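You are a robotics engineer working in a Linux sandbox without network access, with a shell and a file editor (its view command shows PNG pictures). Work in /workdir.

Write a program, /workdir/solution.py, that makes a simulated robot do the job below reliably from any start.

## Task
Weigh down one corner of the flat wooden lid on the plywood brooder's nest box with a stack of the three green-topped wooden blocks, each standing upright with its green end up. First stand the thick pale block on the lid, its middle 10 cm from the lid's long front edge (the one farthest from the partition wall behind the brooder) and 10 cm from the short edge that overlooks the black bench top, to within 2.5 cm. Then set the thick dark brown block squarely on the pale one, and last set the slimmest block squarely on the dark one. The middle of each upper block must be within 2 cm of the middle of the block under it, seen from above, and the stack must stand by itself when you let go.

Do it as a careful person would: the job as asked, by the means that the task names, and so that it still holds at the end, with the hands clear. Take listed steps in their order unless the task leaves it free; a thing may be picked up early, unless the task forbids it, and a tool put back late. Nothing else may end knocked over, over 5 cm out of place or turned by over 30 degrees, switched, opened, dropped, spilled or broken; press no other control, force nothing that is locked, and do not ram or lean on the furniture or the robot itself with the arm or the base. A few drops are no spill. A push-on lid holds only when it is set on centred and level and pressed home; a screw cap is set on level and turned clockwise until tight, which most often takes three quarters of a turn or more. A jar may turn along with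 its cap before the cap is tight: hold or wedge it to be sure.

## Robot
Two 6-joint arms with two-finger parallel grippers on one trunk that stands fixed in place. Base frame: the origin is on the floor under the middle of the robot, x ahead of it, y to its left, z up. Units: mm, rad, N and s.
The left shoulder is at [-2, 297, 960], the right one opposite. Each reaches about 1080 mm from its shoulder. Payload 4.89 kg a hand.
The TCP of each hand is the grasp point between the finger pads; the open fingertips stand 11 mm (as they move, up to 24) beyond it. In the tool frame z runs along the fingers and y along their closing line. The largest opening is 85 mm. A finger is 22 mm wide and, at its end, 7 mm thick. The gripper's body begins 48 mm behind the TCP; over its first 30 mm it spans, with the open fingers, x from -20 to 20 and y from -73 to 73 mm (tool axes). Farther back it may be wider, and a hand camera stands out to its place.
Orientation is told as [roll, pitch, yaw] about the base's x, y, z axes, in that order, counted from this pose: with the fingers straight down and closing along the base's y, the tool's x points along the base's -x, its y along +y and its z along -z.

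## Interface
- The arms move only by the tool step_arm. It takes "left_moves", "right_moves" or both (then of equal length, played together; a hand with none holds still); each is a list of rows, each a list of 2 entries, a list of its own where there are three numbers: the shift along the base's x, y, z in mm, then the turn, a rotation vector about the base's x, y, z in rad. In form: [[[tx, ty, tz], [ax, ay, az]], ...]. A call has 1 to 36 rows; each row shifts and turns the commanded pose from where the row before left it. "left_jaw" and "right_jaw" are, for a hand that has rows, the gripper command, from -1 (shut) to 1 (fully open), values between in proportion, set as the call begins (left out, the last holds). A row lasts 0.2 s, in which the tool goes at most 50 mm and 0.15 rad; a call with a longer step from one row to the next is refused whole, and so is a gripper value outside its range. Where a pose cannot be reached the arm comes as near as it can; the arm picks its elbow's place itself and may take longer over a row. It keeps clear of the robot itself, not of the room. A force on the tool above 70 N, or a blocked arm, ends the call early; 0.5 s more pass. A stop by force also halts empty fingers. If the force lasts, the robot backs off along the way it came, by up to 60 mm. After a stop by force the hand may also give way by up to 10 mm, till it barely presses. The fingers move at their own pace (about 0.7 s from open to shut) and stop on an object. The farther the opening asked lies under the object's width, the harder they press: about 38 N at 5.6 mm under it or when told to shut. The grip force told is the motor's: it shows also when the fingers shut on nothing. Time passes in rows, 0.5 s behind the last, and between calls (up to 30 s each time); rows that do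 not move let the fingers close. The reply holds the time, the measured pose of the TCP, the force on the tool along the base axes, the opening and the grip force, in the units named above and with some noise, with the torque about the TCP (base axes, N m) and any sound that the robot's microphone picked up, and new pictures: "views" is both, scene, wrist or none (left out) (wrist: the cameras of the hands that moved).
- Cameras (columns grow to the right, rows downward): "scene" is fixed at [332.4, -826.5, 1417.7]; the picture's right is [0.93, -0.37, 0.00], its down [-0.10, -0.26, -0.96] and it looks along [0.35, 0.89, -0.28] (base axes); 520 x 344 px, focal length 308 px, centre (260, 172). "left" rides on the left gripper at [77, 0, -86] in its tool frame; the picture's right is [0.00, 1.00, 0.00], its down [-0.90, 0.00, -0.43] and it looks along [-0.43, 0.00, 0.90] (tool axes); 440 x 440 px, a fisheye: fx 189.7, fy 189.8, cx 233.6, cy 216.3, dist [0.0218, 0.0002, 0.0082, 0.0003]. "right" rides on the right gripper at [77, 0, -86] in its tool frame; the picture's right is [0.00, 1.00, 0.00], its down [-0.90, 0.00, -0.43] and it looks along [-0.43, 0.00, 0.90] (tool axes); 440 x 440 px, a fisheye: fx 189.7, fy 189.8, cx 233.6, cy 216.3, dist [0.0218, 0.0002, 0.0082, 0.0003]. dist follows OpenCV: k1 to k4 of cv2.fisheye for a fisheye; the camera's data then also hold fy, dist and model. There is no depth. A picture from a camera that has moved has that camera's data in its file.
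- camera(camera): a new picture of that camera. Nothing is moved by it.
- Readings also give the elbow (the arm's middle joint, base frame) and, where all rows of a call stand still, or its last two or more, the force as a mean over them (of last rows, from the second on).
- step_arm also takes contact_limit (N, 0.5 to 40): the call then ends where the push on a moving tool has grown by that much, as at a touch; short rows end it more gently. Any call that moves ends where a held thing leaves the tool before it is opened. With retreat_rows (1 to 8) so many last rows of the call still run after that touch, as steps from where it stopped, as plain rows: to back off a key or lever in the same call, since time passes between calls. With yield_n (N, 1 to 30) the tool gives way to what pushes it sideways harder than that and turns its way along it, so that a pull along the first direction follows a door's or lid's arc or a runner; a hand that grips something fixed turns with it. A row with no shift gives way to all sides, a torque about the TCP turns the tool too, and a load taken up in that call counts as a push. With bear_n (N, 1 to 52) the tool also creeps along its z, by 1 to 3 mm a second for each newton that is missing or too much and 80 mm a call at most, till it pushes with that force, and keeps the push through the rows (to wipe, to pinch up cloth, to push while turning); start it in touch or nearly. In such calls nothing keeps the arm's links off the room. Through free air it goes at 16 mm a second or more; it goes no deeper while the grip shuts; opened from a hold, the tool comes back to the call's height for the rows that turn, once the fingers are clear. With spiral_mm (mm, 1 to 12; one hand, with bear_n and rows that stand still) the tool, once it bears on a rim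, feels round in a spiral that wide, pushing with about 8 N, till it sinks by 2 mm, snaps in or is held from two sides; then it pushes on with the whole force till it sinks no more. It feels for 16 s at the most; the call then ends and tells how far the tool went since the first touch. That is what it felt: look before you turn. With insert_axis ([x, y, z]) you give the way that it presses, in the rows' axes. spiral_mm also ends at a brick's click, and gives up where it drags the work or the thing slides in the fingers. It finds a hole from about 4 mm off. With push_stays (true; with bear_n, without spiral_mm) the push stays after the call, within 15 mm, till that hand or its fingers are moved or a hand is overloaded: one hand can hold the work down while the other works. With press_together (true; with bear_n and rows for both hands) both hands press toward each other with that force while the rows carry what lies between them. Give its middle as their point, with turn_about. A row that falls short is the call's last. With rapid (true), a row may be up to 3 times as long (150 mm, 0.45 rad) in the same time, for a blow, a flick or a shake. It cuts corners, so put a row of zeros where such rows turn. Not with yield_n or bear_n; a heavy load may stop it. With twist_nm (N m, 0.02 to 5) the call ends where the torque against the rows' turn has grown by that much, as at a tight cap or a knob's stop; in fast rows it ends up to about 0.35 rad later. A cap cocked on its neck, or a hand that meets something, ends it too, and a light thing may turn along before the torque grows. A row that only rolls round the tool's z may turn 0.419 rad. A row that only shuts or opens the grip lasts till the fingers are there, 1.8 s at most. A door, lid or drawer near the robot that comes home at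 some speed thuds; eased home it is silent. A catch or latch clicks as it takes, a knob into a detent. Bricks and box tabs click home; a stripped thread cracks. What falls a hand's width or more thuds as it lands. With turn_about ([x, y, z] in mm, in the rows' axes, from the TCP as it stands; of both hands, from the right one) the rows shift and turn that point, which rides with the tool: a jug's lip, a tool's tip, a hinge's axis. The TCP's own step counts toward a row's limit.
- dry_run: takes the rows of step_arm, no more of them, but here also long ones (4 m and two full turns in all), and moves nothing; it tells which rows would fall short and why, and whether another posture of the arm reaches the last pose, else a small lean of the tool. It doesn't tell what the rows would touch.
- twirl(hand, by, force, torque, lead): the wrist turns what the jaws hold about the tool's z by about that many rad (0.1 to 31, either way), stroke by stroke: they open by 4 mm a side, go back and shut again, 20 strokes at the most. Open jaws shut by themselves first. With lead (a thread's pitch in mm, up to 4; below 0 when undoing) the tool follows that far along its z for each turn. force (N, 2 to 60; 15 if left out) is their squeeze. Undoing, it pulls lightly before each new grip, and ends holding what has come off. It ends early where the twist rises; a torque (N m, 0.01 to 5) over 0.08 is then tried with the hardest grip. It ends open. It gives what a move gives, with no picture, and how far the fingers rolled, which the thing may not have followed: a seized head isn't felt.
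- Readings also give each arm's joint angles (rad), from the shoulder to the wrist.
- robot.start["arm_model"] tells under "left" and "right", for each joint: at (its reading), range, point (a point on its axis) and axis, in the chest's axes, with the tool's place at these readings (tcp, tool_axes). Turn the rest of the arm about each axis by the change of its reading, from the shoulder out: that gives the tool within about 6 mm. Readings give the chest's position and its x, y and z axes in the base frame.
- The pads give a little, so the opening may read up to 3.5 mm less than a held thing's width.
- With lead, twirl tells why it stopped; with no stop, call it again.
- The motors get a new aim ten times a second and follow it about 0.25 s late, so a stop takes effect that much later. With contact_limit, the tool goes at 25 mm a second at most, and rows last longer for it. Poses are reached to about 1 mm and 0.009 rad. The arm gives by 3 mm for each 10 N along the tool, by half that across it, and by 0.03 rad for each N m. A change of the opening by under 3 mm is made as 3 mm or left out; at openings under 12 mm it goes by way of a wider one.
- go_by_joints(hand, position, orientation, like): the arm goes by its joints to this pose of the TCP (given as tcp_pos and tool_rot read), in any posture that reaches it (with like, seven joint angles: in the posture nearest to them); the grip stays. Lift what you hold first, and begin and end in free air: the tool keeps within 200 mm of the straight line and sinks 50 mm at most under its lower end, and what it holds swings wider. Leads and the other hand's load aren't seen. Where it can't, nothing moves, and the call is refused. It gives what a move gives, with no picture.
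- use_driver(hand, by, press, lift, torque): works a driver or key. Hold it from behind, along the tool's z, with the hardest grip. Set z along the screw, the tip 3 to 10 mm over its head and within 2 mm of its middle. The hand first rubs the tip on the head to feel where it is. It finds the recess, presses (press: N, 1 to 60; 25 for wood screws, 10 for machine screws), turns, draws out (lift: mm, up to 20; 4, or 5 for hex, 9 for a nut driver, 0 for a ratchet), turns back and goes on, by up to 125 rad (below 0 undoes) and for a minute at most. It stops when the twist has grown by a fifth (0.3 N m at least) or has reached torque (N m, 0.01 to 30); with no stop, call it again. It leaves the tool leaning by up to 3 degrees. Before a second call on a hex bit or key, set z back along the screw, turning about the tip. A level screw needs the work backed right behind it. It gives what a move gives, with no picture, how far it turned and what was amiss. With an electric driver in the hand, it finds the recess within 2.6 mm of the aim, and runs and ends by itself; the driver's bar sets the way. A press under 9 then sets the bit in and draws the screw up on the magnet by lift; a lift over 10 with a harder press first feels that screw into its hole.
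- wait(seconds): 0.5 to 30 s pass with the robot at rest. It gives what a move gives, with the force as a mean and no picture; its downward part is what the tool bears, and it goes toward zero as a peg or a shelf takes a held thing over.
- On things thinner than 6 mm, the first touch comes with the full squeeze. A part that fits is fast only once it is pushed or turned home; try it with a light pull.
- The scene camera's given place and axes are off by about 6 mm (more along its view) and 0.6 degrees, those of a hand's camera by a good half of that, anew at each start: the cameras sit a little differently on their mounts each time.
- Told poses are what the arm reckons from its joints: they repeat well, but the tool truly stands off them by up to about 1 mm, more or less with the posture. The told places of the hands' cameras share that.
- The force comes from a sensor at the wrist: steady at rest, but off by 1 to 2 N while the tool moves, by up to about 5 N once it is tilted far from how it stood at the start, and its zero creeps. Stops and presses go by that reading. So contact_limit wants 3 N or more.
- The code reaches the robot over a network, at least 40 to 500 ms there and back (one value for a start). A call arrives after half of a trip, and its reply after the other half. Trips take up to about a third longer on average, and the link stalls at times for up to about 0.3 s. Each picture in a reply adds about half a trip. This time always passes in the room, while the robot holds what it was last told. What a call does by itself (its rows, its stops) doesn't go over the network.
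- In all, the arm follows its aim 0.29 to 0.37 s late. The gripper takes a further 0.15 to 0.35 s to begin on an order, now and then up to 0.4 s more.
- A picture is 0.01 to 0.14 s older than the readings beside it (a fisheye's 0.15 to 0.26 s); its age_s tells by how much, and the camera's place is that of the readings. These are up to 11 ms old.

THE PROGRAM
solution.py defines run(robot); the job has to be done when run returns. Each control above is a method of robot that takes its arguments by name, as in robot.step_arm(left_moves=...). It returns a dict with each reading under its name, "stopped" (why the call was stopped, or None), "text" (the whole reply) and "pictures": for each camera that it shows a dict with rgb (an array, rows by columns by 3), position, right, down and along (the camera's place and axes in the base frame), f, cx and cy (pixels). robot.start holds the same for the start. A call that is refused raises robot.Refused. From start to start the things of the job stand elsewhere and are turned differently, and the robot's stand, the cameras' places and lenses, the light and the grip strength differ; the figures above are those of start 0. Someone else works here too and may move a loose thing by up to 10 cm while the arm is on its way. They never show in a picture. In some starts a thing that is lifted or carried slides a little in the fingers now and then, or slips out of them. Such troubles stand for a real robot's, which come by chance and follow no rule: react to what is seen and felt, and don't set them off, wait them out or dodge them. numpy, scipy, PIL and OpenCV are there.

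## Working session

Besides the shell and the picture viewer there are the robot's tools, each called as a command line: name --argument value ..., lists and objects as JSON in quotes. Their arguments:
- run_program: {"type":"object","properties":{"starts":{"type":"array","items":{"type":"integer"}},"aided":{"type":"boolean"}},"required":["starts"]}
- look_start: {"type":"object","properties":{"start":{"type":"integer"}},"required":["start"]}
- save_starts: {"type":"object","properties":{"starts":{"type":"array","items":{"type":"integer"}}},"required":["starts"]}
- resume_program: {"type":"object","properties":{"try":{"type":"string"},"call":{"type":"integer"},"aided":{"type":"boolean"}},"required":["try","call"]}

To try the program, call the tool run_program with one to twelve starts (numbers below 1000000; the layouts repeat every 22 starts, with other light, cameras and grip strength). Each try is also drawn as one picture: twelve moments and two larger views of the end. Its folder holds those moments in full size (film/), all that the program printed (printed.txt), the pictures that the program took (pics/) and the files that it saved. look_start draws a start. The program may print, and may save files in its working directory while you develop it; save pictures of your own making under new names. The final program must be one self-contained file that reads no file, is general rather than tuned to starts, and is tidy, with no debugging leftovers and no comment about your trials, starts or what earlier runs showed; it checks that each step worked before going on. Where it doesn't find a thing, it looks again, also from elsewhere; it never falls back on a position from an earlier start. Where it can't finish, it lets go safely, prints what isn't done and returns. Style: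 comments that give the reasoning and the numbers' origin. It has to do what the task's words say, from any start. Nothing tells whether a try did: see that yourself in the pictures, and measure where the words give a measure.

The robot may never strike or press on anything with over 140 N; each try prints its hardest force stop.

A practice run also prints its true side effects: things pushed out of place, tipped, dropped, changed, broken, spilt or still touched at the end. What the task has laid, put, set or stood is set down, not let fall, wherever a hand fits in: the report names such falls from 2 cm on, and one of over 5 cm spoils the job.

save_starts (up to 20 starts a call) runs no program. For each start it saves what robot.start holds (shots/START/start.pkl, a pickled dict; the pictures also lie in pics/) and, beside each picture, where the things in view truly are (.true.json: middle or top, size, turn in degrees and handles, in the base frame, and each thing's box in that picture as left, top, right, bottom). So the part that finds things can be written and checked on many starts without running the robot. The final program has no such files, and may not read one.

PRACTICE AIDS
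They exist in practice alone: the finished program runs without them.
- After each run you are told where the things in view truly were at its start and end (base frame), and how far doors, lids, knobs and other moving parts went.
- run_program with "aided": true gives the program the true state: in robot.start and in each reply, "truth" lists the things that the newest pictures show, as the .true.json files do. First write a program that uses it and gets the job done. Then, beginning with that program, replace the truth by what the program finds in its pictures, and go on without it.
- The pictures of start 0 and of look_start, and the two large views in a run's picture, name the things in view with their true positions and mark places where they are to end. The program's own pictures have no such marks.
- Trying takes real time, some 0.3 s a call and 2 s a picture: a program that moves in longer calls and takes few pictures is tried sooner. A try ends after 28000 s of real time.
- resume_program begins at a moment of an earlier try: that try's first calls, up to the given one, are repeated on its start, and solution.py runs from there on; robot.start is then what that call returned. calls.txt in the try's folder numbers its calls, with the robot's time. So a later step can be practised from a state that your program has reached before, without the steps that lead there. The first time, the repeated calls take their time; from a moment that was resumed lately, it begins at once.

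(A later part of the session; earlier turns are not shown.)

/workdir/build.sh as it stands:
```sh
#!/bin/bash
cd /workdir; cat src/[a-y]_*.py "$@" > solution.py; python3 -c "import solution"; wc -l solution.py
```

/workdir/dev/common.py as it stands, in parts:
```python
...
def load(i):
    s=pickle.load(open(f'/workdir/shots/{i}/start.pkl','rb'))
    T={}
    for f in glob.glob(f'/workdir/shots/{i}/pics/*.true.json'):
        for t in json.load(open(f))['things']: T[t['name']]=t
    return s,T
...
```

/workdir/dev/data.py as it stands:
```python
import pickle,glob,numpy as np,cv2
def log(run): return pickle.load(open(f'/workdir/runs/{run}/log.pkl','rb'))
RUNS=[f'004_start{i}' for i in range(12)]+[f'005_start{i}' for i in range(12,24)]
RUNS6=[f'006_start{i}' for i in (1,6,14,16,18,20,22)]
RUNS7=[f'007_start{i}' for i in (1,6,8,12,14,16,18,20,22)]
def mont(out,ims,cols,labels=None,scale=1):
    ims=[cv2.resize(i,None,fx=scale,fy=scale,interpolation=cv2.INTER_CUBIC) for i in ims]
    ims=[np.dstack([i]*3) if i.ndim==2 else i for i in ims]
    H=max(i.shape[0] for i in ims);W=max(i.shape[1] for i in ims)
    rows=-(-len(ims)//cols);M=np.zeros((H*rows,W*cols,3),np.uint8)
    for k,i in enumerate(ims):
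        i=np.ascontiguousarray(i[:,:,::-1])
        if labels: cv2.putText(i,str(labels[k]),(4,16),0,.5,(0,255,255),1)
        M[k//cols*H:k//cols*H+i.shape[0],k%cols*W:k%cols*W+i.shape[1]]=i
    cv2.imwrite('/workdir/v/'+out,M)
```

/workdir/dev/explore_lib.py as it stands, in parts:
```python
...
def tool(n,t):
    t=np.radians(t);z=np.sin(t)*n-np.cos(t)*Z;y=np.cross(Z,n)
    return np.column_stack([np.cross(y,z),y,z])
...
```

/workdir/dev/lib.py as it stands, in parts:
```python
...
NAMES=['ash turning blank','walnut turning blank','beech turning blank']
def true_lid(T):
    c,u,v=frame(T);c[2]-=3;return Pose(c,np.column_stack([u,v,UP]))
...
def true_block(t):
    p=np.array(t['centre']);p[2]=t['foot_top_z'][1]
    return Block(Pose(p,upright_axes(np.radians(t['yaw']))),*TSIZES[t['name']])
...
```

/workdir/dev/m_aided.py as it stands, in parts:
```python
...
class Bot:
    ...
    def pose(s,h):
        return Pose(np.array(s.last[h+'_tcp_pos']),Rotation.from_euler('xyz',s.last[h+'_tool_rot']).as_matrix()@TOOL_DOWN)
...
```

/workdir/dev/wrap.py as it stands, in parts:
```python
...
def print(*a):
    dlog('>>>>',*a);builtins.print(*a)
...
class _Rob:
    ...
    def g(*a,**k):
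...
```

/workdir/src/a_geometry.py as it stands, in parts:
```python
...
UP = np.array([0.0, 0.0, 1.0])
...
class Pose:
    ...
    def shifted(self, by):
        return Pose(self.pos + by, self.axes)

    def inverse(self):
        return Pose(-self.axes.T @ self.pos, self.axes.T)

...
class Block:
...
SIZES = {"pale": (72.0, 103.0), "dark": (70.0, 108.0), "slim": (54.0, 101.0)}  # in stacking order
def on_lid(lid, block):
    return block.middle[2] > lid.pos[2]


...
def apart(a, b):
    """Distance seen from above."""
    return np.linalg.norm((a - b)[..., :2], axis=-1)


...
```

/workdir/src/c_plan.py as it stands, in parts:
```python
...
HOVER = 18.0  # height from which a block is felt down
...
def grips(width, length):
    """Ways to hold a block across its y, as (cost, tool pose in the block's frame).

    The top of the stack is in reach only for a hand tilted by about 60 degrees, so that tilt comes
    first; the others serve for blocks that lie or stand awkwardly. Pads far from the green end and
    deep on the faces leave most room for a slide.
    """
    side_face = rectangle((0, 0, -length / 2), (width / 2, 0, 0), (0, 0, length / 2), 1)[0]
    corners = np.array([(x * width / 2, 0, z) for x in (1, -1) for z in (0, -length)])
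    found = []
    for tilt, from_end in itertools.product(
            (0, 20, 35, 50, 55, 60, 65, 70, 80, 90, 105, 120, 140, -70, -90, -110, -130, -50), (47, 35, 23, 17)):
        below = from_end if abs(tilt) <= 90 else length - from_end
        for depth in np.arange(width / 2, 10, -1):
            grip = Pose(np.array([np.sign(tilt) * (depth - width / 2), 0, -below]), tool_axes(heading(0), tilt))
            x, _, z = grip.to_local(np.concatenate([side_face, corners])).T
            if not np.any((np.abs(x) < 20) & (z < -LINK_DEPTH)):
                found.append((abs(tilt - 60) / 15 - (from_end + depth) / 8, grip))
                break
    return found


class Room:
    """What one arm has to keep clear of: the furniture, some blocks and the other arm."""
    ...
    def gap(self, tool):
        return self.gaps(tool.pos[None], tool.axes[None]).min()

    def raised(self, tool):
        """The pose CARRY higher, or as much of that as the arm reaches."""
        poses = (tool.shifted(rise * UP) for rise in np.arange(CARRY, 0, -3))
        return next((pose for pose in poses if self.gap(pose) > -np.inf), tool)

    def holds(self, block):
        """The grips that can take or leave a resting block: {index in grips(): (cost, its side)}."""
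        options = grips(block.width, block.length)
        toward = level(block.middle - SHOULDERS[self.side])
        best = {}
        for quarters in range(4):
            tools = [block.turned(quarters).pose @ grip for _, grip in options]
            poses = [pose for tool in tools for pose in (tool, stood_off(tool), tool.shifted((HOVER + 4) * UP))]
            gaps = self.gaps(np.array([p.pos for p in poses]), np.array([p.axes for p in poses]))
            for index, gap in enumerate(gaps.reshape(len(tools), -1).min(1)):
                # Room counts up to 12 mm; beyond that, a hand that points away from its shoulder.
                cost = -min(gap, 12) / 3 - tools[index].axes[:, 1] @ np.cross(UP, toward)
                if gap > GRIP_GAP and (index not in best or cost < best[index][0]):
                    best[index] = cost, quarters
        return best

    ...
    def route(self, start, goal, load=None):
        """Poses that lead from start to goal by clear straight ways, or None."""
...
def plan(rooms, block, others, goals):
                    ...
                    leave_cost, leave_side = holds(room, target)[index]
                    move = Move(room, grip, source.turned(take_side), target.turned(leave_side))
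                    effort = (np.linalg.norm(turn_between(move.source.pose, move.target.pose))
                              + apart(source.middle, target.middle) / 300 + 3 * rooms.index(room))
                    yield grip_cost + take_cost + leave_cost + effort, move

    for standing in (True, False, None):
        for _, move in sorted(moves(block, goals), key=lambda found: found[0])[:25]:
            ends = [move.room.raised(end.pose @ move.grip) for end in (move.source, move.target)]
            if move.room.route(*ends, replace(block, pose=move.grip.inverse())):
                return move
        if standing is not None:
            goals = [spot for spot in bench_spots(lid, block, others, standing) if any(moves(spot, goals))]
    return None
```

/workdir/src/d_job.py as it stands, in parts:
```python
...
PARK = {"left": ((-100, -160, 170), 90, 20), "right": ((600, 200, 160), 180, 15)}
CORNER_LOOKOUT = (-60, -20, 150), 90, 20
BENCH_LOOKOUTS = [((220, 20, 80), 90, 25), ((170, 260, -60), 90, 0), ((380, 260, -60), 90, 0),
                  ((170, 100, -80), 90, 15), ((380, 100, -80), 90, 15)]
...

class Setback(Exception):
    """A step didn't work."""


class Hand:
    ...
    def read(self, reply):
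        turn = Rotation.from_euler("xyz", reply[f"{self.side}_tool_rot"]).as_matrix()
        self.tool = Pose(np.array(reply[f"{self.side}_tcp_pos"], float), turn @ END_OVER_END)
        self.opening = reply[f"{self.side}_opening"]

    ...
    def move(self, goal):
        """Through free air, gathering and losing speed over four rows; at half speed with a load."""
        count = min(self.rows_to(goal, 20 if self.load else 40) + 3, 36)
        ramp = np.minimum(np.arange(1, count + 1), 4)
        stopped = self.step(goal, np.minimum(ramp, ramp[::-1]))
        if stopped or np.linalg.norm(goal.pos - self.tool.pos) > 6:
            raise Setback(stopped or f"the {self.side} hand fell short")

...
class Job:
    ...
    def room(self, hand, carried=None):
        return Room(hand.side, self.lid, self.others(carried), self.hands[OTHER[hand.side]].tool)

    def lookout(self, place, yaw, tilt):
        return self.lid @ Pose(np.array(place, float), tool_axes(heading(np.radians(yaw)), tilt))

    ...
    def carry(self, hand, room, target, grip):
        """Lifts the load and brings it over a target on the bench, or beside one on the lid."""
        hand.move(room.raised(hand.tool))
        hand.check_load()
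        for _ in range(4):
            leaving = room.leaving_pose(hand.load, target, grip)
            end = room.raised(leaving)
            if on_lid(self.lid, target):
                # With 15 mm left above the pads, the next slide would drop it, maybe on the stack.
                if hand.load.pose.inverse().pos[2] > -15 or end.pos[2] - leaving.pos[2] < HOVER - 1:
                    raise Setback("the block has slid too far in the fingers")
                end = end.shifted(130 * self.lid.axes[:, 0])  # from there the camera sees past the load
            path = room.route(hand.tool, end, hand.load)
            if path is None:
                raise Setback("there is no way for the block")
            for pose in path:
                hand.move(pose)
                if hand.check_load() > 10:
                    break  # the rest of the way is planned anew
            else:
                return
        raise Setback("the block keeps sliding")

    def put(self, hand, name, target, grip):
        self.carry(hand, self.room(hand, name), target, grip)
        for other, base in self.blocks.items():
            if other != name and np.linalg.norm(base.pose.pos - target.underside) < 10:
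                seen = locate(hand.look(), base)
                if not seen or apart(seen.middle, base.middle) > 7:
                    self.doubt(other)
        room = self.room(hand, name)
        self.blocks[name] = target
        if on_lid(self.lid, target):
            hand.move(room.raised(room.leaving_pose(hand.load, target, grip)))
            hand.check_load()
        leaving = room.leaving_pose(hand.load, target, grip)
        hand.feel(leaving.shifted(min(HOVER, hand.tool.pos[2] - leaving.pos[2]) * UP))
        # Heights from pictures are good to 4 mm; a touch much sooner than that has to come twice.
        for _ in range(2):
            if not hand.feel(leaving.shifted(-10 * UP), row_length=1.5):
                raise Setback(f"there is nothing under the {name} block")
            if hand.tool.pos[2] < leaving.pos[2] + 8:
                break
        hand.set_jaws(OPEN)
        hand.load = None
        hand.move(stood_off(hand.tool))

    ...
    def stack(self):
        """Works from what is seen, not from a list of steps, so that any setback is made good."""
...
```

```bash
cd /workdir/dev; export OMP_NUM_THREADS=1 OPENBLAS_NUM_THREADS=1; cat > lay.py <<'E'
from lib import *
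import os
if not os.path.exists('/workdir/dev/lay.pkl'): pickle.dump([log(r)[0]['truth'] for r in RUNS[:22]],open('/workdir/dev/lay.pkl','wb'))
LAY=pickle.load(open('/workdir/dev/lay.pkl','rb'))
class J(Job):
    def __init__(s,lid): s.lid=lid
E
cat > t12.py <<'E'
from lay import *
for n in SIZES:
    print(n,[(round(c,2),round(np.degrees(np.arctan2(g.axes[0,2],-g.axes[2,2]))),-g.pos[2].item(),(g.pos[0]+SIZES[n][0]/2).item()) for c,g in sorted([(float(c),g) for c,g in grips(*SIZES[n])],key=lambda x:x[0])[:7]])
R=[]
for T in LAY:
    lid=true_lid(T);j=J(lid);B=[true_block(T[n]) for n in NAMES]+[Block(lid@Pose(np.array([-100,100,211.]),np.eye(3)),80,211)]
    R.append((j,Room('left',lid,B,j.lookout(*PARK['right']))))
for z,tilt,yaw in ((-150,0,90),(-150,15,90),(-80,15,90),(-80,30,90),(120,30,110),(150,45,110),(250,45,110),(300,60,110)):
    print(z,tilt,yaw)
    for v in range(340,-161,-50):
        print('%4d'%v,*['%2d'%sum(r.gap(j.lookout((u,v,z),yaw,tilt))>12 for j,r in R) for u in (range(100,500,50) if z<0 else range(-400,200,50))])
E
python3 t12.py
```

```text
pale [(-7.29, 65, 47.0, 14.0), (-7.25, 60, 47.0, 11.0), (-7.21, 70, 47.0, 16.0), (-7.17, 80, 47.0, 21.0), (-7.0, 90, 47.0, 25.0), (-5.88, 60, 35.0, 12.0), (-5.79, 65, 35.0, 14.0)]
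dark [(-7.29, 65, 47.0, 14.0), (-7.25, 60, 47.0, 11.0), (-7.21, 70, 47.0, 16.0), (-7.17, 80, 47.0, 21.0), (-7.0, 90, 47.0, 25.0), (-5.88, 60, 35.0, 12.0), (-5.79, 65, 35.0, 14.0)]
slim [(-7.29, 65, 47.0, 14.0), (-7.25, 60, 47.0, 11.0), (-7.21, 70, 47.0, 16.0), (-7.17, 80, 47.0, 21.0), (-7.0, 90, 47.0, 25.0), (-5.88, 60, 35.0, 12.0), (-5.79, 65, 35.0, 14.0)]
-150 0 90
 340  0  0  0  0  0  0  0  0
 290  0  0  0  0  0  0  0  0
 240  0 14 16 16 16 14 12 12
 190  0 20 21 21 21 21 21 20
 140  0 22 22 22 22 22 22 22
  90  0 22 22 22 22 22 22 22
  40  0 22 22 22 22 22 22 22
 -10  0 22 22 22 22 22 22 22
 -60 22 22 22 22 22 22 22 22
-110 22 22 22 22 22 22 22 22
-160 22 22 22 22 22 22 22 22
-150 15 90
 340  0  0  0  0  0  0  0  0
 290  0 18 20 20 20 20 19 16
 240  0 22 22 22 22 21 21 21
 190  0 22 22 22 22 22 22 22
 140  0 22 22 22 22 22 22 22
  90  0 22 22 22 22 22 22 22
  40  0 22 22 22 22 22 22 22
 -10  0 22 22 22 22 22 22 22
 -60 22 22 22 22 22 22 22 22
-110 22 22 22 22 22 22 22 22
-160 22 22 22 22 22 22 22 22
-80 15 90
 340  0  0  0  0  0  0  0  0
 290  0 13 14 13 13 12 12 10
 240  0 20 20 21 21 21 20 20
 190  0 22 22 22 22 22 22 21
 140  0 22 22 22 22 22 22 22
  90  0 22 22 22 22 22 22 22
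  40  0 22 22 22 22 22 22 22
 -10  0 22 22 22 22 22 22 22
 -60 22 22 22 22 22 22 22 22
-110 22 22 22 22 22 22 22 22
-160 22 22 22 22 22 22 22 22
-80 30 90
 340  0  0  0  0  0  0  0 14
 290  0 21 21 21 21 21 21 21
 240  0 22 22 22 22 22 22 22
 190  0 22 22 22 22 22 22 22
 140  0 22 22 22 22 22 22 22
  90  0 22 22 22 22 22 22 22
  40  0 22 22 22 22 22 22 22
 -10 22 22 22 22 22 22 22 22
 -60 22 22 22 22 22 22 22 22
-110 22 22 22 22 22 22 22 22
-160 22 22 22 22 22 22 22 22
120 30 110
 340  0  0  0  0  0  0  0  0  0  0  0  0
 290  0  0  0  0  0  0  1  2  3  4  5  5
 240  0  0  0  0  0  0  0  5  6  7 10 13
 190  0  0  0  1  0  0  0  0  0 18 19 20
 140  0  0  1  3  0  0  0  0  0 22 22 22
  90  0  1  3  8  0  0  0  0  0 22 22 22
  40  1  3  8 15  0  0  0  0 22 22 22 22
 -10  2  6 15 20 22 22 22 22 22 22 22 22
 -60  5 13 19 22 22 22 22 22 22 22 22 22
-110  9 16 21 22 22 22 22 22 22 22 22 22
-160 14 20 22 22 22 22 22 22 22 22 22 22
150 45 110
 340  0  0  0  0  0  0  0  0  0  0  0  0
 290  0  0  0  0  0  0  0  5  7  9 13 13
 240  0  0  0  0  0  0  0  0 17 19 20 20
 190  0  1  2  5  0  0  0  0  0 22 22 22
 140  1  2  6 11  0  0  0  0  0 22 22 22
  90  1  5 12 17  0  0  0  0  0 22 22 22
  40  5 12 18 21  0  0  0 22 22 22 22 22
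 -10 10 15 21 22 22 22 22 22 22 22 22 22
 -60 15 20 22 22 22 22 22 22 22 22 22 22
-110 18 22 22 22 22 22 22 22 22 22 22 22
-160 20 22 22 22 22 22 22 22 22 22 21 21
250 45 110
 340  0  0  0  0  0  0  0  0  0  0  0  0
 290  0  0  0  0  0  0  0  0  1  2  3  3
 240  0  0  0  0  0  1  1  3  5  5  5  5
 190  0  0  0  0  1  2  5  6  8 14 15 16
 140  0  0  0  1  2  6 10 16 18 19 20 21
  90  0  0  1  3  8 14 18 19 22 22 22 22
  40  0  1  3  9 15 19 22 22 22 22 22 22
 -10  0  2  7 15 20 22 22 22 22 22 22 22
 -60  1  5 13 19 22 22 22 22 22 22 22 22
-110  3 10 18 21 22 22 22 22 22 22 22 22
-160  4 13 20 22 22 22 22 22 22 22 21 21
300 60 110
 340  0  0  0  0  0  0  0  0  0  1  2  3
 290  0  0  0  0  0  0  1  2  3  5  5  5
 240  0  0  0  0  1  2  4  6  7  9 11 13
 190  0  0  0  1  2  6  7 14 17 18 20 20
 140  0  0  1  3  8 12 17 19 21 22 22 22
  90  0  1  3  8 15 19 22 22 22 22 22 22
  40  1  3  9 15 20 22 22 22 22 22 22 22
 -10  2  6 15 19 22 22 22 22 22 22 22 22
 -60  4 12 19 22 22 22 22 22 22 22 22 22
-110  9 16 21 22 22 22 22 22 22 22 22 21
-160 10 19 22 22 22 22 22 22 22 21 20 18
```

```bash
cd /workdir; export OMP_NUM_THREADS=1 OPENBLAS_NUM_THREADS=1; python3 - <<'E'
s=open('src/d_job.py').read()
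a=s.index('BENCH_LOOKOUTS =');b=s.index('class Setback')
s=s[:a]+'''BENCH_LOOKOUTS = [((220, 20, 80), 90, 25), ((170, 185, -100), 90, 15), ((380, 185, -100), 90, 15),
                  ((400, 50, -100), 90, 15), ((160, 50, -100), 90, 15), ((275, 240, -110), 90, 25)]
LID_LOOKOUTS = [((100, 120, 200), 150, 45), ((-50, -70, 260), 110, 45), ((-230, -70, 160), 110, 40)]


'''+s[b:]
open('src/d_job.py','w').write(s)
s=open('src/c_plan.py').read()
s=s.replace('abs(tilt - 60) / 15 - (from_end + depth) / 8','abs(tilt - 60) / 15 - from_end / 8 - depth / 12')
open('src/c_plan.py','w').write(s)
E
./build.sh dev/wrap.py; cd dev; python3 t11.py
```

```text
1226 solution.py
0  0.18 111 B111111 6:1121:6 l t60 up60 1| 6:1121:4 l t60 up60 1| L1111 6:1121:2 l t60 up60 1| 1.3
1  -0.00 111 B111111 6:1121:6 l t60 up60 1| 6:1121:4 l t60 up60 1| L1111 6:1121:2 l t60 up60 1| 1.0
2  0.18 111 B111111 6:1121:6 l t60 up60 1| 6:1121:4 l t60 up60 1| L1111 6:1121:2 l t60 up60 1| 0.9
3  -0.00 111 B111111 6:1121:6 l t60 up60 1| 6:1121:4 l t60 up60 1| L1111 6:1121:2 l t60 up60 1| 0.9
4  -0.00 111 B111111 6:1121:6 l t60 up60 1| 6:1121:4 l t60 up60 1| L1111 6:1121:2 l t60 up60 1| 1.0
5  0.35 111 B111111 6:1121:6 l t60 up60 1| 6:1121:4 l t60 up60 1| L1111 6:1121:2 l t60 up48 1| 0.9
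6  -0.00 111 B111111 6:1121:6 l t60 up60 1| 6:1121:4 l t60 up60 1| L1111 6:1121:2 l t60 up60 1| 0.9
7  -0.00 111 B111111 6:1121:6 l t60 up60 1| 6:1121:4 l t60 up60 1| L1111 6:1121:2 l t60 up60 1| 1.0
8  -0.00 111 B111111 6:1121:6 l t60 up60 1| 6:1121:4 l t60 up60 1| L1111 6:1121:2 l t60 up60 1| 0.9
9  -0.00 111 B111111 6:1121:6 l t60 up60 1| 6:1121:4 l t60 up60 1| L1111 6:1121:2 l t60 up60 1| 0.9
10 -0.00 111 B111111 6:1121:6 l t60 up60 1| 6:1121:4 l t60 up60 1| L1111 6:1121:3 l t60 up60 1| 0.9
11 -0.00 111 B111111 6:1121:6 l t60 up60 1| 6:1121:4 l t60 up60 1| L1111 6:1121:2 l t60 up60 1| 0.9
12 0.35 111 B111111 6:1121:5 l t60 up60 1| 6:1121:4 l t60 up60 1| LX111 6:1111:2 l t60 up60 0| 3.9
13 -0.00 111 B111111 6:1121:6 l t60 up60 1| 6:1121:4 l t60 up60 1| L1111 6:1121:2 l t60 up60 1| 1.0
14 -0.00 111 B111111 6:1121:6 l t60 up60 1| 6:1121:4 l t60 up60 1| L1111 6:1121:2 l t60 up60 1| 0.9
15 -0.00 111 B111111 6:1121:6 l t60 up60 1| 6:1121:4 l t60 up60 1| L1111 6:1121:2 l t60 up60 1| 1.0
16 -0.00 111 B111111 6:1121:6 l t60 up60 1| 6:1121:4 l t60 up60 1| L1111 6:1121:2 l t60 up60 1| 0.8
17 -0.00 111 B111111 6:1121:6 l t60 up60 1| 6:1121:4 l t60 up60 1| L1111 6:1121:2 l t60 up60 1| 0.9
18 -0.00 111 B111111 6:1121:6 l t60 up60 1| 6:1121:4 l t60 up60 1| L1111 6:1121:2 l t60 up60 1| 0.8
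19 0.35 111 B111111 6:1121:6 l t60 up60 1| 6:1121:4 l t60 up60 1| L1111 6:1121:2 l t60 up45 1| 1.0
20 0.18 111 B111111 6:1121:6 l t60 up60 1| 6:1121:4 l t60 up60 1| L1111 6:1121:2 l t60 up60 1| 0.8
21 -0.00 111 B111111 6:1121:6 l t60 up60 1| 6:1121:4 l t60 up60 1| L1111 6:1121:2 l t60 up60 1| 0.9
```

run_program --starts '[0,19]' --aided true

```text
start 0: the program ran to its end; ended at 164 s after 78 calls; force stops 0; side effects: none; picture: runs/008_start0/film.png
truly, at the start (base frame, mm): ash turning blank middle [675.0, -117.0, 936.0], turned -141.0 degrees; nest box lid middle [984.0, 109.0, 1210.0], turned -141.0 degrees; walnut turning blank middle [578.0, -195.0, 938.0], turned -141.0 degrees; beech turning blank middle [484.0, -270.0, 935.0], turned -141.0 degrees
truly, at the end (base frame, mm): ash turning blank middle [816.0, 102.0, 1255.0], turned -121.0 degrees; nest box lid middle [984.0, 109.0, 1210.0], turned -141.0 degrees; walnut turning blank middle [818.0, 101.0, 1361.0], turned -122.0 degrees; beech turning blank middle [821.0, 100.0, 1465.0], turned -123.0 degrees; brooder door bolt middle [638.0, -406.0, 1120.0], slid to 0.0 (shut 0.0, open 22.0); brooder door middle [721.0, -364.0, 1241.0], slid to 199.4 (shut 0.0, open 250.0)
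truly, parts that move: brooder door slides from 0 (shut) to 250 (open) mm: 199.4 at the start, 199.4 to 199.4 on the way, 199.4 at the end; brooder door bolt slides from 0 (shut) to 22 (open) mm: 0 at the start, 0 to 0 on the way, 0 at the end; vice jaw slides from 0 (shut) to 100 (open) mm: 96 at the start, 96 to 96 on the way, 96 at the end; vice handle turns from 0 (shut) to 4500 (open) degrees: 4320 at the start, 4320 to 4320 on the way, 4320 at the end
Done: the pale, the dark and the slim block stand stacked on the lid's corner.

start 19: the program ran to its end; ended at 162 s after 77 calls; force stops 0; side effects: none; picture: runs/008_start19/film.png
truly, at the start (base frame, mm): ash turning blank middle [733.0, -53.0, 936.0], turned -139.0 degrees; nest box lid middle [1035.0, 184.0, 1210.0], turned -139.0 degrees; walnut turning blank middle [638.0, -134.0, 938.0], turned -139.0 degrees; beech turning blank middle [547.0, -212.0, 935.0], turned -139.0 degrees
truly, at the end (base frame, mm): ash turning blank middle [866.0, 166.0, 1255.0], turned -120.0 degrees; nest box lid middle [1035.0, 184.0, 1210.0], turned -139.0 degrees; walnut turning blank middle [867.0, 164.0, 1361.0], turned -120.0 degrees; beech turning blank middle [869.0, 161.0, 1466.0], turned -121.0 degrees; brooder door bolt middle [706.0, -343.0, 1120.0], slid to 0.0 (shut 0.0, open 22.0); brooder door middle [787.0, -299.0, 1241.0], slid to 199.4 (shut 0.0, open 250.0)
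truly, parts that move: brooder door slides from 0 (shut) to 250 (open) mm: 199.4 at the start, 199.4 to 199.4 on the way, 199.4 at the end; brooder door bolt slides from 0 (shut) to 22 (open) mm: 0 at the start, 0 to 0 on the way, 0 at the end; vice jaw slides from 0 (shut) to 100 (open) mm: 96 at the start, 96 to 96 on the way, 96 at the end; vice handle turns from 0 (shut) to 4500 (open) degrees: 4320 at the start, 4320 to 4320 on the way, 4320 at the end
Done: the pale, the dark and the slim block stand stacked on the lid's corner.
```

```bash
cd /workdir; cut -c1-170 runs/008_start0/log.txt; grep '^  [a-oq-z]' runs/008_start19/log.txt | cut -c1-170
```

```text
run/survey/move r 2.8 [ 470.0 -220.0 1490.0]  F [-2.5, 0.5, -0.4] o 85.2 
run/survey/move l 5.6 [  520.0   221.0  1490.0]  F [-1.5, 1.3, 0.7] o 85.2 
  pic 0 survey
  pic 1 survey
  lid 0.79 (array([-107.3,   98.3,   -9.4]), array([ 0.0,  0.0, -0.3]))
survey/travel/move l 11.7 [-60.0 -19.0 149.0]  F [-0.3, 1.3, 1.1] o 85.2 
  pic 2 survey
survey/travel/move r 15.1 [ 600.0  200.0  160.0]  F [0.0, 0.9, -0.9] o 85.2 
  pic 3 survey
survey/travel/move l 18.8 [ 221.0   20.0   81.0]  F [0.1, 1.0, 0.7] o 85.2 
  pic 4 survey
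  mount 0.59 [-1.7 -4.1 -7.1]
  mount 0.49 [ 3.4  0.9 -8.9]
  lid 0.86 (array([-103.5,   98.5,    2.1]), array([ 0.0,  0.0, -0.3]))
park/travel/move r 21.6 [ 600.0  201.0  159.0]  F [-0.1, 0.8, -0.4] o 85.2 
search/travel/move l 23.4 [ 219.0   21.0   80.0]  F [-0.7, 0.8, 1.1] o 85.2 
  pic 5 search
  find_standing 0.1 q1.00 pale [ 146.1  178.8 -268.3] z[ 0.0  0.0  1.0] err [-1.9 -4.1  1.9] dyaw -0.5 tilt 0/0
  find_standing 0.1 q0.97 dark [ 270.8  178.9 -265.8] z[ 0.0  0.0  1.0] err [-1.7 -4.3  2.4] dyaw 0.5 tilt 0/0
  find_standing 0.0 q1.00 slim [ 388.8  178.0 -269.1] z[ 0.0  0.0  1.0] err [-4.0 -5.0  2.1] dyaw 0.1 tilt 0/0
<genexpr>/travel/move l 26.8 [146.0 103.0 -86.0]  F [-1.6, 2.7, 3.9] o 85.2 
  pic 6 inspect
  locate 0.2 q0.95 pale [ 145.9  183.5 -271.5] z[ 0.0  0.0  1.0] err [-2.1  0.6 -1.4] dyaw -0.1 tilt 0/0
  plan 0.3 ('left', 'tilt', 60, array([-25.0,   0.0, -47.0]), array([-100.0,  100.0,   51.5]), array([ 0.0,  0.0,  1.0]))
take/travel/move l 29.8 [ 146.0  111.0 -180.0]  F [-1.4, 2.5, 4.2] o 85.2 
transfer/take/feel l 33.1 [ 146.0  111.0 -239.0]  F [-1.5, 2.3, 4.0] o 85.2 
  pic 7 take
  still True 0.77 [ 1.6 -0.2  1.2] pale [ 147.5  183.2 -270.3] z[ 0.0  0.0  1.0] err [-0.4  0.4 -0.1] dyaw -2.4 tilt 0/0
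transfer/take/feel l 36.9 [ 146.0  159.0 -267.0]  F [-1.3, 2.5, 4.2] o 85.2 
transfer/take/set_jaws l 39.3 [ 146.0  159.0 -267.0]  F [-0.3, 2.3, 4.8] o 71.6 
put/carry/move l 41.7 [ 146.0  158.0 -208.0]  F [-1.4, 2.4, -0.4] o 71.6 
  pic 8 check_load
  find_held 0.0 q0.81 pale [ 145.4  183.1 -210.8] z[-0.0  0.0  1.0] err [-1.2  0.4  0.4] dyaw -0.4 tilt 2/0
put/carry/move l 47.1 [ 146.0  158.0  115.0]  F [-1.2, 2.4, -0.2] o 71.6 
  pic 9 check_load
  find_held 0.0 q0.94 pale [ 145.9  182.9  113.2] z[-0.0 -0.0  1.0] err [-0.7  0.2  1.3] dyaw 0.0 tilt 1/0
put/carry/move l 50.6 [  38.0   79.0  114.0]  F [-1.7, 2.0, 0.1] o 71.6 
  pic 10 check_load
  find_held 0.0 q0.92 pale [  29.5  102.0  112.3] z[ 0.0 -0.0  1.0] err [-0.7 -0.8  1.4] dyaw -0.5 tilt 0/1
transfer/put/move l 54.0 [-91.0  77.0 113.0]  F [-2.5, 2.1, -0.4] o 71.6 
  pic 11 check_load
  find_held 0.0 q0.95 pale [-99.1 100.4 111.3] z[ 0.0  0.0  1.0] err [-0.8 -0.2  1.4] dyaw -0.6 tilt 0/0
transfer/put/feel l 57.2 [-91.0  76.0  72.0]  F [-1.3, 2.4, -0.5] o 71.6 
transfer/put/feel l 61.6 [-91.0  76.0  52.0] row 18 (left hand): the force on the tool changed by as muc F [-2.1, 1.9, 0.8] o 71.6 
transfer/put/set_jaws l 63.1 [-91.0  76.0  52.0]  F [-1.8, 2.3, 3.0] o 84.9 
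transfer/put/move l 65.1 [-75.0  31.0  80.0]  F [-1.3, 2.0, 3.2] o 84.9 
<genexpr>/travel/move l 67.5 [-75.0  30.0 233.0]  F [-1.5, 2.3, 3.0] o 84.9 
  pic 12 inspect
  locate 0.1 q0.87 pale [-101.3  100.7   48.1] z[ 0.0  0.0  1.0] err [-2.4  0.8 -0.8] dyaw -0.5 tilt 0/0
<genexpr>/travel/move l 72.0 [272.0 104.0 -84.0]  F [-1.1, 2.5, 3.9] o 84.9 
  pic 13 inspect
  locate 0.1 q0.86 dark [ 271.0  183.7 -269.3] z[ 0.0  0.0  1.0] err [-1.5  0.5 -1.1] dyaw -0.0 tilt 0/0
  plan 0.3 ('left', 'tilt', 60, array([-24.0,   0.0, -47.0]), array([-101.3,  100.7,  153.6]), array([ 0.0,  0.0,  1.0]))
take/travel/move l 75.1 [ 271.0  112.0 -175.0]  F [-1.3, 2.3, 4.4] o 84.9 
transfer/take/feel l 78.5 [ 271.0  112.0 -234.0]  F [-1.3, 1.6, 3.8] o 84.9 
  pic 14 take
  still True 0.79 [ 0.5  1.5  1.8] dark [ 271.5  185.3 -267.4] z[ 0.0  0.0  1.0] err [-1.0  2.1  0.7] dyaw 0.1 tilt 0/0
transfer/take/feel l 82.6 [ 271.0  160.0 -263.0]  F [-1.6, 2.8, 4.0] o 84.9 
transfer/take/set_jaws l 85.1 [ 271.0  160.0 -263.0]  F [-1.5, 3.4, 3.8] o 69.8 
put/carry/move l 87.4 [ 271.0  160.0 -203.0]  F [-0.8, 2.3, 0.5] o 69.8 
  pic 15 check_load
  find_held 0.1 q0.96 dark [ 270.5  183.7 -207.9] z[ 0.0  0.0  1.0] err [-0.6  0.6  0.2] dyaw 0.1 tilt 2/0
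put/carry/move l 93.1 [ 270.0  160.0  150.0]  F [-1.6, 2.4, 0.3] o 69.8 
  pic 16 check_load
  find_held 0.0 q1.00 dark [ 270.5  183.9  145.6] z[ 0.0  0.0  1.0] err [-0.4 -0.5  0.7] dyaw 0.1 tilt 1/0
put/carry/move l 97.7 [  37.0   80.0  219.0]  F [-2.3, 2.1, 0.0] o 69.8 
  pic 17 check_load
  find_held 0.0 q0.99 dark [  29.6  102.7  215.1] z[ 0.0  0.0  1.0] err [ 0.1 -0.8  1.2] dyaw 0.5 tilt 0/0
  pic 18 put
  locate 0.1 q0.89 pale [-102.9   99.5   48.4] z[ 0.0  0.0  1.0] err [-4.0 -0.4 -0.5] dyaw 0.0 tilt 0/0
transfer/put/move l 101.7 [-94.0  79.0 217.0]  F [-2.0, 1.9, 0.4] o 69.8 
  pic 19 check_load
  find_held 0.0 q0.97 dark [-101.5  101.2  212.7] z[-0.0  0.0  1.0] err [-0.3 -0.6  0.8] dyaw 0.4 tilt 1/1
transfer/put/feel l 104.9 [-94.0  80.0 176.0]  F [-1.2, 2.7, 0.3] o 69.8 
transfer/put/feel l 108.5 [-93.0  79.0 160.0] row 14 (left hand): the force on the tool changed by as muc F [-2.1, 2.4, 0.6] o 69.8 
transfer/put/set_jaws l 110.0 [-93.0  80.0 160.0]  F [-2.0, 2.2, 3.0] o 85.2 
transfer/put/move l 112.2 [-77.0  35.0 188.0]  F [-1.6, 2.2, 3.1] o 85.2 
<genexpr>/travel/move l 114.5 [-76.0  31.0 335.0]  F [-2.0, 2.4, 2.3] o 85.2 
  pic 20 inspect
  locate 0.1 q0.98 dark [-101.6  102.7  153.8] z[ 0.0  0.0  1.0] err [-1.8  0.8 -1.1] dyaw -0.6 tilt 0/0
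<genexpr>/travel/move l 119.9 [390.0 103.0 -87.0]  F [-1.3, 2.5, 3.7] o 85.2 
  pic 21 inspect
  locate 0.2 q0.81 slim [ 391.1  181.5 -271.6] z[ 0.0  0.0  1.0] err [-1.6 -1.5 -0.5] dyaw 0.2 tilt 0/0
  plan 0.3 ('left', 'tilt', 60, array([-16.0,   0.0, -47.0]), array([-101.6,  102.7,  258.3]), array([ 0.0,  0.0,  1.0]))
take/travel/move l 123.1 [ 391.0  117.0 -181.0]  F [-0.8, 2.6, 3.9] o 85.2 
transfer/take/feel l 126.4 [ 392.0  118.0 -240.0]  F [-1.2, 2.4, 3.7] o 85.2 
  pic 22 take
  still True 0.78 [-0.2  3.4  0.2] slim [ 390.9  185.0 -271.4] z[ 0.0  0.0  1.0] err [-1.8  1.9 -0.3] dyaw 1.3 tilt 0/0
transfer/take/feel l 130.2 [ 391.0  166.0 -268.0]  F [-1.2, 2.3, 3.9] o 85.2 
transfer/take/set_jaws l 132.7 [ 391.0  166.0 -268.0]  F [-1.1, 2.9, 3.6] o 53.9 
put/carry/move l 135.0 [ 391.0  166.0 -208.0]  F [-1.1, 2.0, 1.3] o 53.9 
  pic 23 check_load
  find_held 0.1 q0.89 slim [ 390.7  182.2 -209.9] z[ 0.0 -0.1  1.0] err [-1.2 -1.5  2.2] dyaw 0.3 tilt 4/0
put/carry/move l 140.6 [ 391.0  166.0  150.0]  F [-1.7, 2.5, 1.4] o 53.9 
  pic 24 check_load
  find_held 0.0 q1.00 slim [ 390.3  181.8  148.0] z[ 0.0 -0.0  1.0] err [-0.9 -2.5  2.2] dyaw 0.3 tilt 1/0
put/carry/move l 146.8 [  34.0   87.0  316.0]  F [-2.1, 2.3, 1.1] o 53.9 
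  pic 25 check_load
  find_held 0.0 q0.96 slim [  29.7  102.5  313.3] z[-0.0  0.0  1.0] err [ 0.3 -2.4  2.5] dyaw 0.1 tilt 1/3
  pic 26 put
  locate 0.2 q0.87 dark [-105.0  101.7  153.7] z[ 0.0  0.0  1.0] err [-5.2 -0.2 -1.2] dyaw 0.8 tilt 0/0
transfer/put/move l 150.9 [-96.0  86.0 320.0]  F [-2.3, 1.8, 1.2] o 53.9 
  pic 27 check_load
  find_held 0.1 q0.96 slim [-100.9  100.7  318.0] z[ 0.0 -0.0  1.0] err [ 0.5 -2.5  2.2] dyaw 0.5 tilt 1/0
transfer/put/feel l 154.1 [-97.0  87.0 278.0]  F [-1.8, 2.6, 1.5] o 53.9 
transfer/put/feel l 157.7 [-96.0  87.0 263.0] row 14 (left hand): the force on the tool changed by as muc F [-1.4, 2.9, 3.5] o 53.9 
transfer/put/set_jaws l 159.4 [-96.0  87.0 263.0]  F [-1.7, 2.6, 3.5] o 85.2 
transfer/put/move l 161.4 [-81.0  43.0 291.0]  F [-1.6, 2.8, 2.9] o 85.2 
<genexpr>/travel/move l 163.8 [-39.0 -38.0 419.0]  F [-1.8, 2.6, 2.7] o 85.2 
  pic 28 inspect
  locate 0.1 q0.90 slim [-102.4  104.0  258.5] z[ 0.0  0.0  1.0] err [-0.8 -0.6 -0.4] dyaw -0.3 tilt 0/0
>>>> Done: the pale, the dark and the slim block stand stacked on the lid's corner.
  lid 0.88 (array([-97.6, 104.1,  -4.8]), array([ 0.0,  0.0, -0.4]))
  mount 0.56 [ 0.5  2.6  0.9]
  mount 0.54 [ 1.5 -2.0 -7.6]
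  lid 0.87 (array([-99.2, 101.2,  -4.1]), array([ 0.0,  0.0, -0.3]))
  find_standing 0.1 q1.00 pale [ 145.4  179.3 -267.9] z[ 0.0  0.0  1.0] err [ 0.7 -1.2 -4.0] dyaw -0.1 tilt 0/0
  find_standing 0.0 q0.89 dark [ 270.9  179.1 -265.3] z[ 0.0  0.0  1.0] err [ 1.3 -1.2 -3.4] dyaw 0.0 tilt 0/0
  find_standing 0.0 q0.86 slim [ 391.2  179.4 -269.1] z[ 0.0  0.0  1.0] err [ 1.8 -1.1 -4.1] dyaw 0.5 tilt 0/0
  locate 0.1 q0.91 pale [ 143.8  181.6 -266.4] z[ 0.0  0.0  1.0] err [-0.9  1.1 -2.5] dyaw -0.3 tilt 0/0
  still True 0.72 [-0.4  2.0  1.3] pale [ 143.5  183.6 -265.1] z[ 0.0  0.0  1.0] err [-1.3  3.1 -1.2] dyaw -0.2 tilt 0/0
  find_held 0.1 q0.87 pale [ 143.0  181.9 -206.2] z[-0.0  0.0  1.0] err [-1.0  0.8 -2.3] dyaw 0.4 tilt 1/0
  find_held 0.1 q0.74 pale [ 143.6  182.3  111.7] z[ 0.0  0.0  1.0] err [-1.1  1.8 -1.3] dyaw 0.5 tilt 1/0
  find_held 0.0 q0.85 pale [  29.5  100.9  111.8] z[-0.0  0.0  1.0] err [-1.6  0.9 -1.3] dyaw 0.6 tilt 2/0
  find_held 0.0 q0.96 pale [-100.7  101.8  111.7] z[-0.0  0.0  1.0] err [-1.3  0.7 -1.3] dyaw 0.5 tilt 2/1
  locate 0.2 q0.93 pale [-99.5 102.1  52.8] z[ 0.0  0.0  1.0] err [-0.9  1.7 -2.3] dyaw -0.1 tilt 0/0
  locate 0.2 q0.83 dark [ 268.6  182.7 -265.2] z[ 0.0  0.0  1.0] err [-1.0  2.4 -3.3] dyaw -0.2 tilt 0/0
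  still True 0.8 [ 0.9  0.3  2.3] dark [ 269.5  183.0 -262.9] z[ 0.0  0.0  1.0] err [-0.1  2.7 -1.0] dyaw -2.5 tilt 0/0
  find_held 0.1 q0.82 dark [ 268.3  182.4 -205.0] z[ 0.0  0.1  1.0] err [-1.2  0.7 -2.1] dyaw 0.8 tilt 4/0
  find_held 0.1 q1.00 dark [ 268.0  182.4  144.6] z[ 0.0  0.1  1.0] err [-0.8  1.5 -1.5] dyaw 0.8 tilt 3/0
  find_held 0.0 q1.00 dark [  30.7  102.4  219.4] z[ 0.0 -0.0  1.0] err [-1.7  0.9 -1.7] dyaw -0.1 tilt 1/3
  locate 0.1 q0.91 pale [-102.1  102.6   51.7] z[ 0.0  0.0  1.0] err [-3.5  2.2 -3.4] dyaw -0.0 tilt 0/0
  find_held 0.0 q0.86 dark [-99.7 104.0 218.0] z[-0.0  0.0  1.0] err [-1.6  1.4 -1.1] dyaw 0.8 tilt 1/0
  locate 0.1 q0.98 dark [-99.8 105.9 157.6] z[ 0.0  0.0  1.0] err [-1.6  3.3 -3.5] dyaw -0.9 tilt 0/0
  locate 0.1 q0.84 slim [ 388.5  180.1 -267.2] z[ 0.0  0.0  1.0] err [-0.9 -0.4 -2.3] dyaw 0.3 tilt 0/0
  still True 0.77 [ 0.2  3.7  1.0] slim [ 388.8  183.8 -266.3] z[ 0.0  0.0  1.0] err [-0.7  3.3 -1.3] dyaw -1.1 tilt 0/0
  find_held 0.1 q0.70 slim [ 388.4  180.6 -204.8] z[ 0.0 -0.0  1.0] err [-1.6 -0.6  0.1] dyaw 0.3 tilt 1/0
  find_held 0.0 q1.00 slim [ 388.6  180.5  149.2] z[ 0.0 -0.0  1.0] err [-1.5 -0.7  0.1] dyaw 0.3 tilt 0/0
  find_held 0.0 q0.93 slim [  30.9  104.7  305.2] z[ 0.0 -0.0  1.0] err [-1.2 -1.0  0.2] dyaw 1.0 tilt 2/0
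  locate 0.1 q0.87 dark [-102.6  105.6  157.6] z[ 0.0  0.0  1.0] err [-4.5  3.0 -3.5] dyaw -0.2 tilt 0/0
  find_held 0.0 q0.98 slim [-100.3  104.5  307.3] z[-0.0 -0.0  1.0] err [-1.2 -1.6  0.2] dyaw 1.0 tilt 1/1
  locate 0.1 q0.77 slim [-99.4 108.1 263.0] z[ 0.0  0.0  1.0] err [-1.6  2.0 -3.1] dyaw -0.3 tilt 0/0
```

View /workdir/runs/008_start0/film.png

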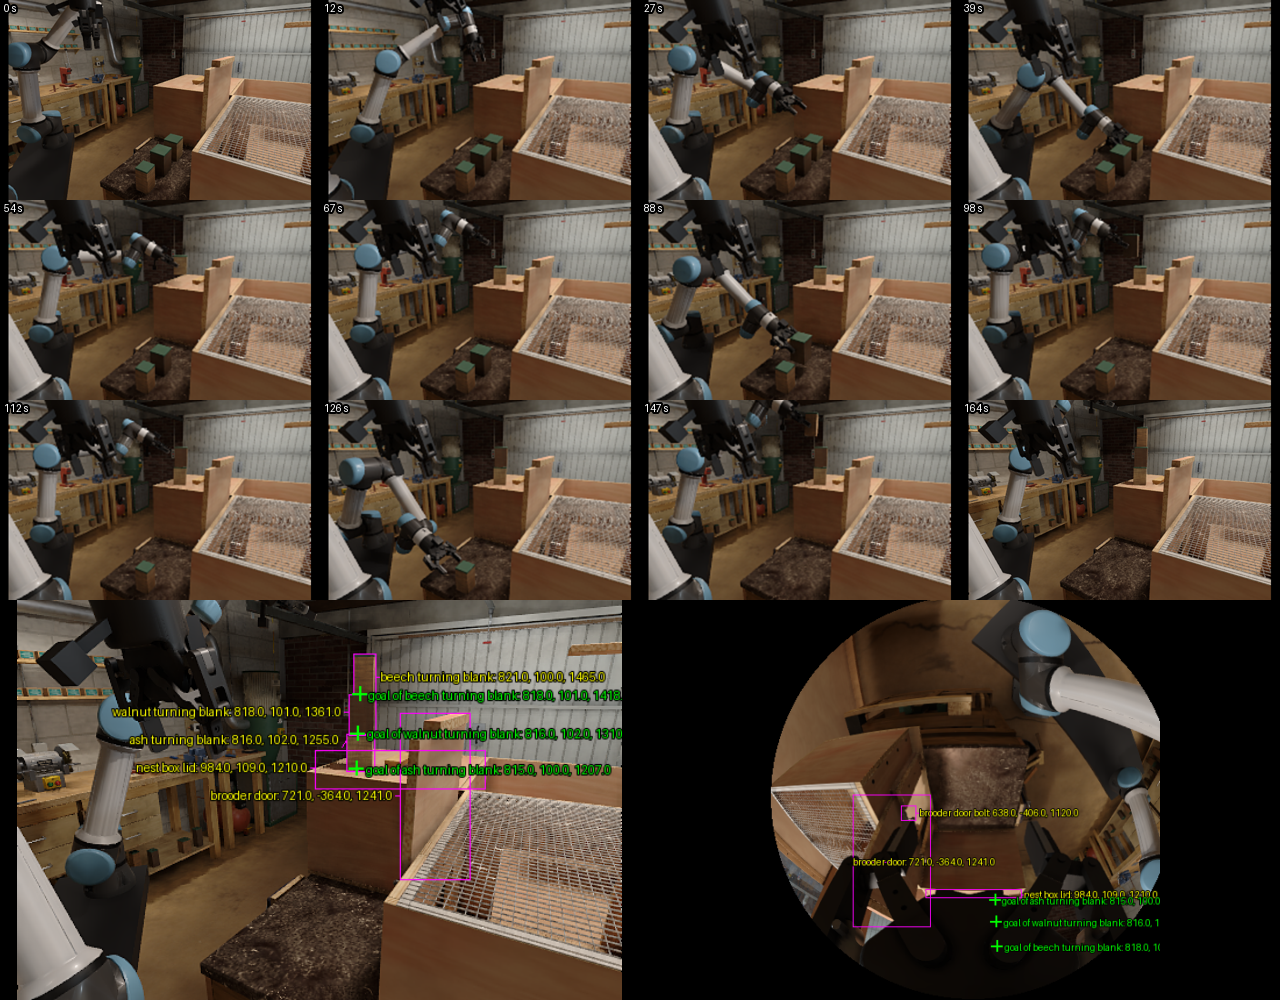

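```bash
cd /workdir; export OMP_NUM_THREADS=1 OPENBLAS_NUM_THREADS=1; python3 - <<'E'
s=open('src/c_plan.py').read()
s=s.replace('''    def holds(self, block):''','''    def entry(self, tool):
        """Where a carry toward that pose ends: above it; on the lid also 130 mm short of it, since
        from there the camera sees the stack past the load."""
        return self.raised(tool).shifted(130 * self.lid.axes[:, 0] * (tool.pos[2] > self.lid.pos[2]))

    def holds(self, block):''',1)
s=s.replace('''            ends = [move.room.raised(end.pose @ move.grip) for end in (move.source, move.target)]
            if move.room.route(*ends, replace(block, pose=move.grip.inverse())):
''','''            room, grip = move.room, move.grip
            start, end = room.raised(move.source.pose @ grip), room.entry(move.target.pose @ grip)
            if room.route(start, end, replace(block, pose=grip.inverse())):
''',1)
open('src/c_plan.py','w').write(s)
s=open('src/d_job.py').read()
a=s.index('            end = room.raised(leaving)');b=s.index('            if path is None:\n                raise Setback("there is no way for')
s=s[:a]+'''            # With under 15 mm left above the pads, the next slide could drop it on the stack.
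            insecure = on_lid(self.lid, target) and hand.load.pose.inverse().pos[2] > -15
            if insecure or room.gap(leaving.shifted(HOVER * UP)) == -np.inf:
                raise Setback("the block has slid too far in the fingers")
            path = room.route(hand.tool, room.entry(leaving), hand.load)
'''+s[b:]
s=s.replace('apart(seen.middle, base.middle) > 7','apart(seen.middle, base.middle) > 8')
open('src/d_job.py','w').write(s)
E
./build.sh dev/wrap.py; cd dev; python3 t11.py | grep -e X -e ' 0|'
```

```text
1230 solution.py
12 0.35 111 B111111 6:1121:5 l t60 up60 1| 6:1121:4 l t60 up60 1| LX111 6:1121:2 l t60 up48 1| 0.9
```

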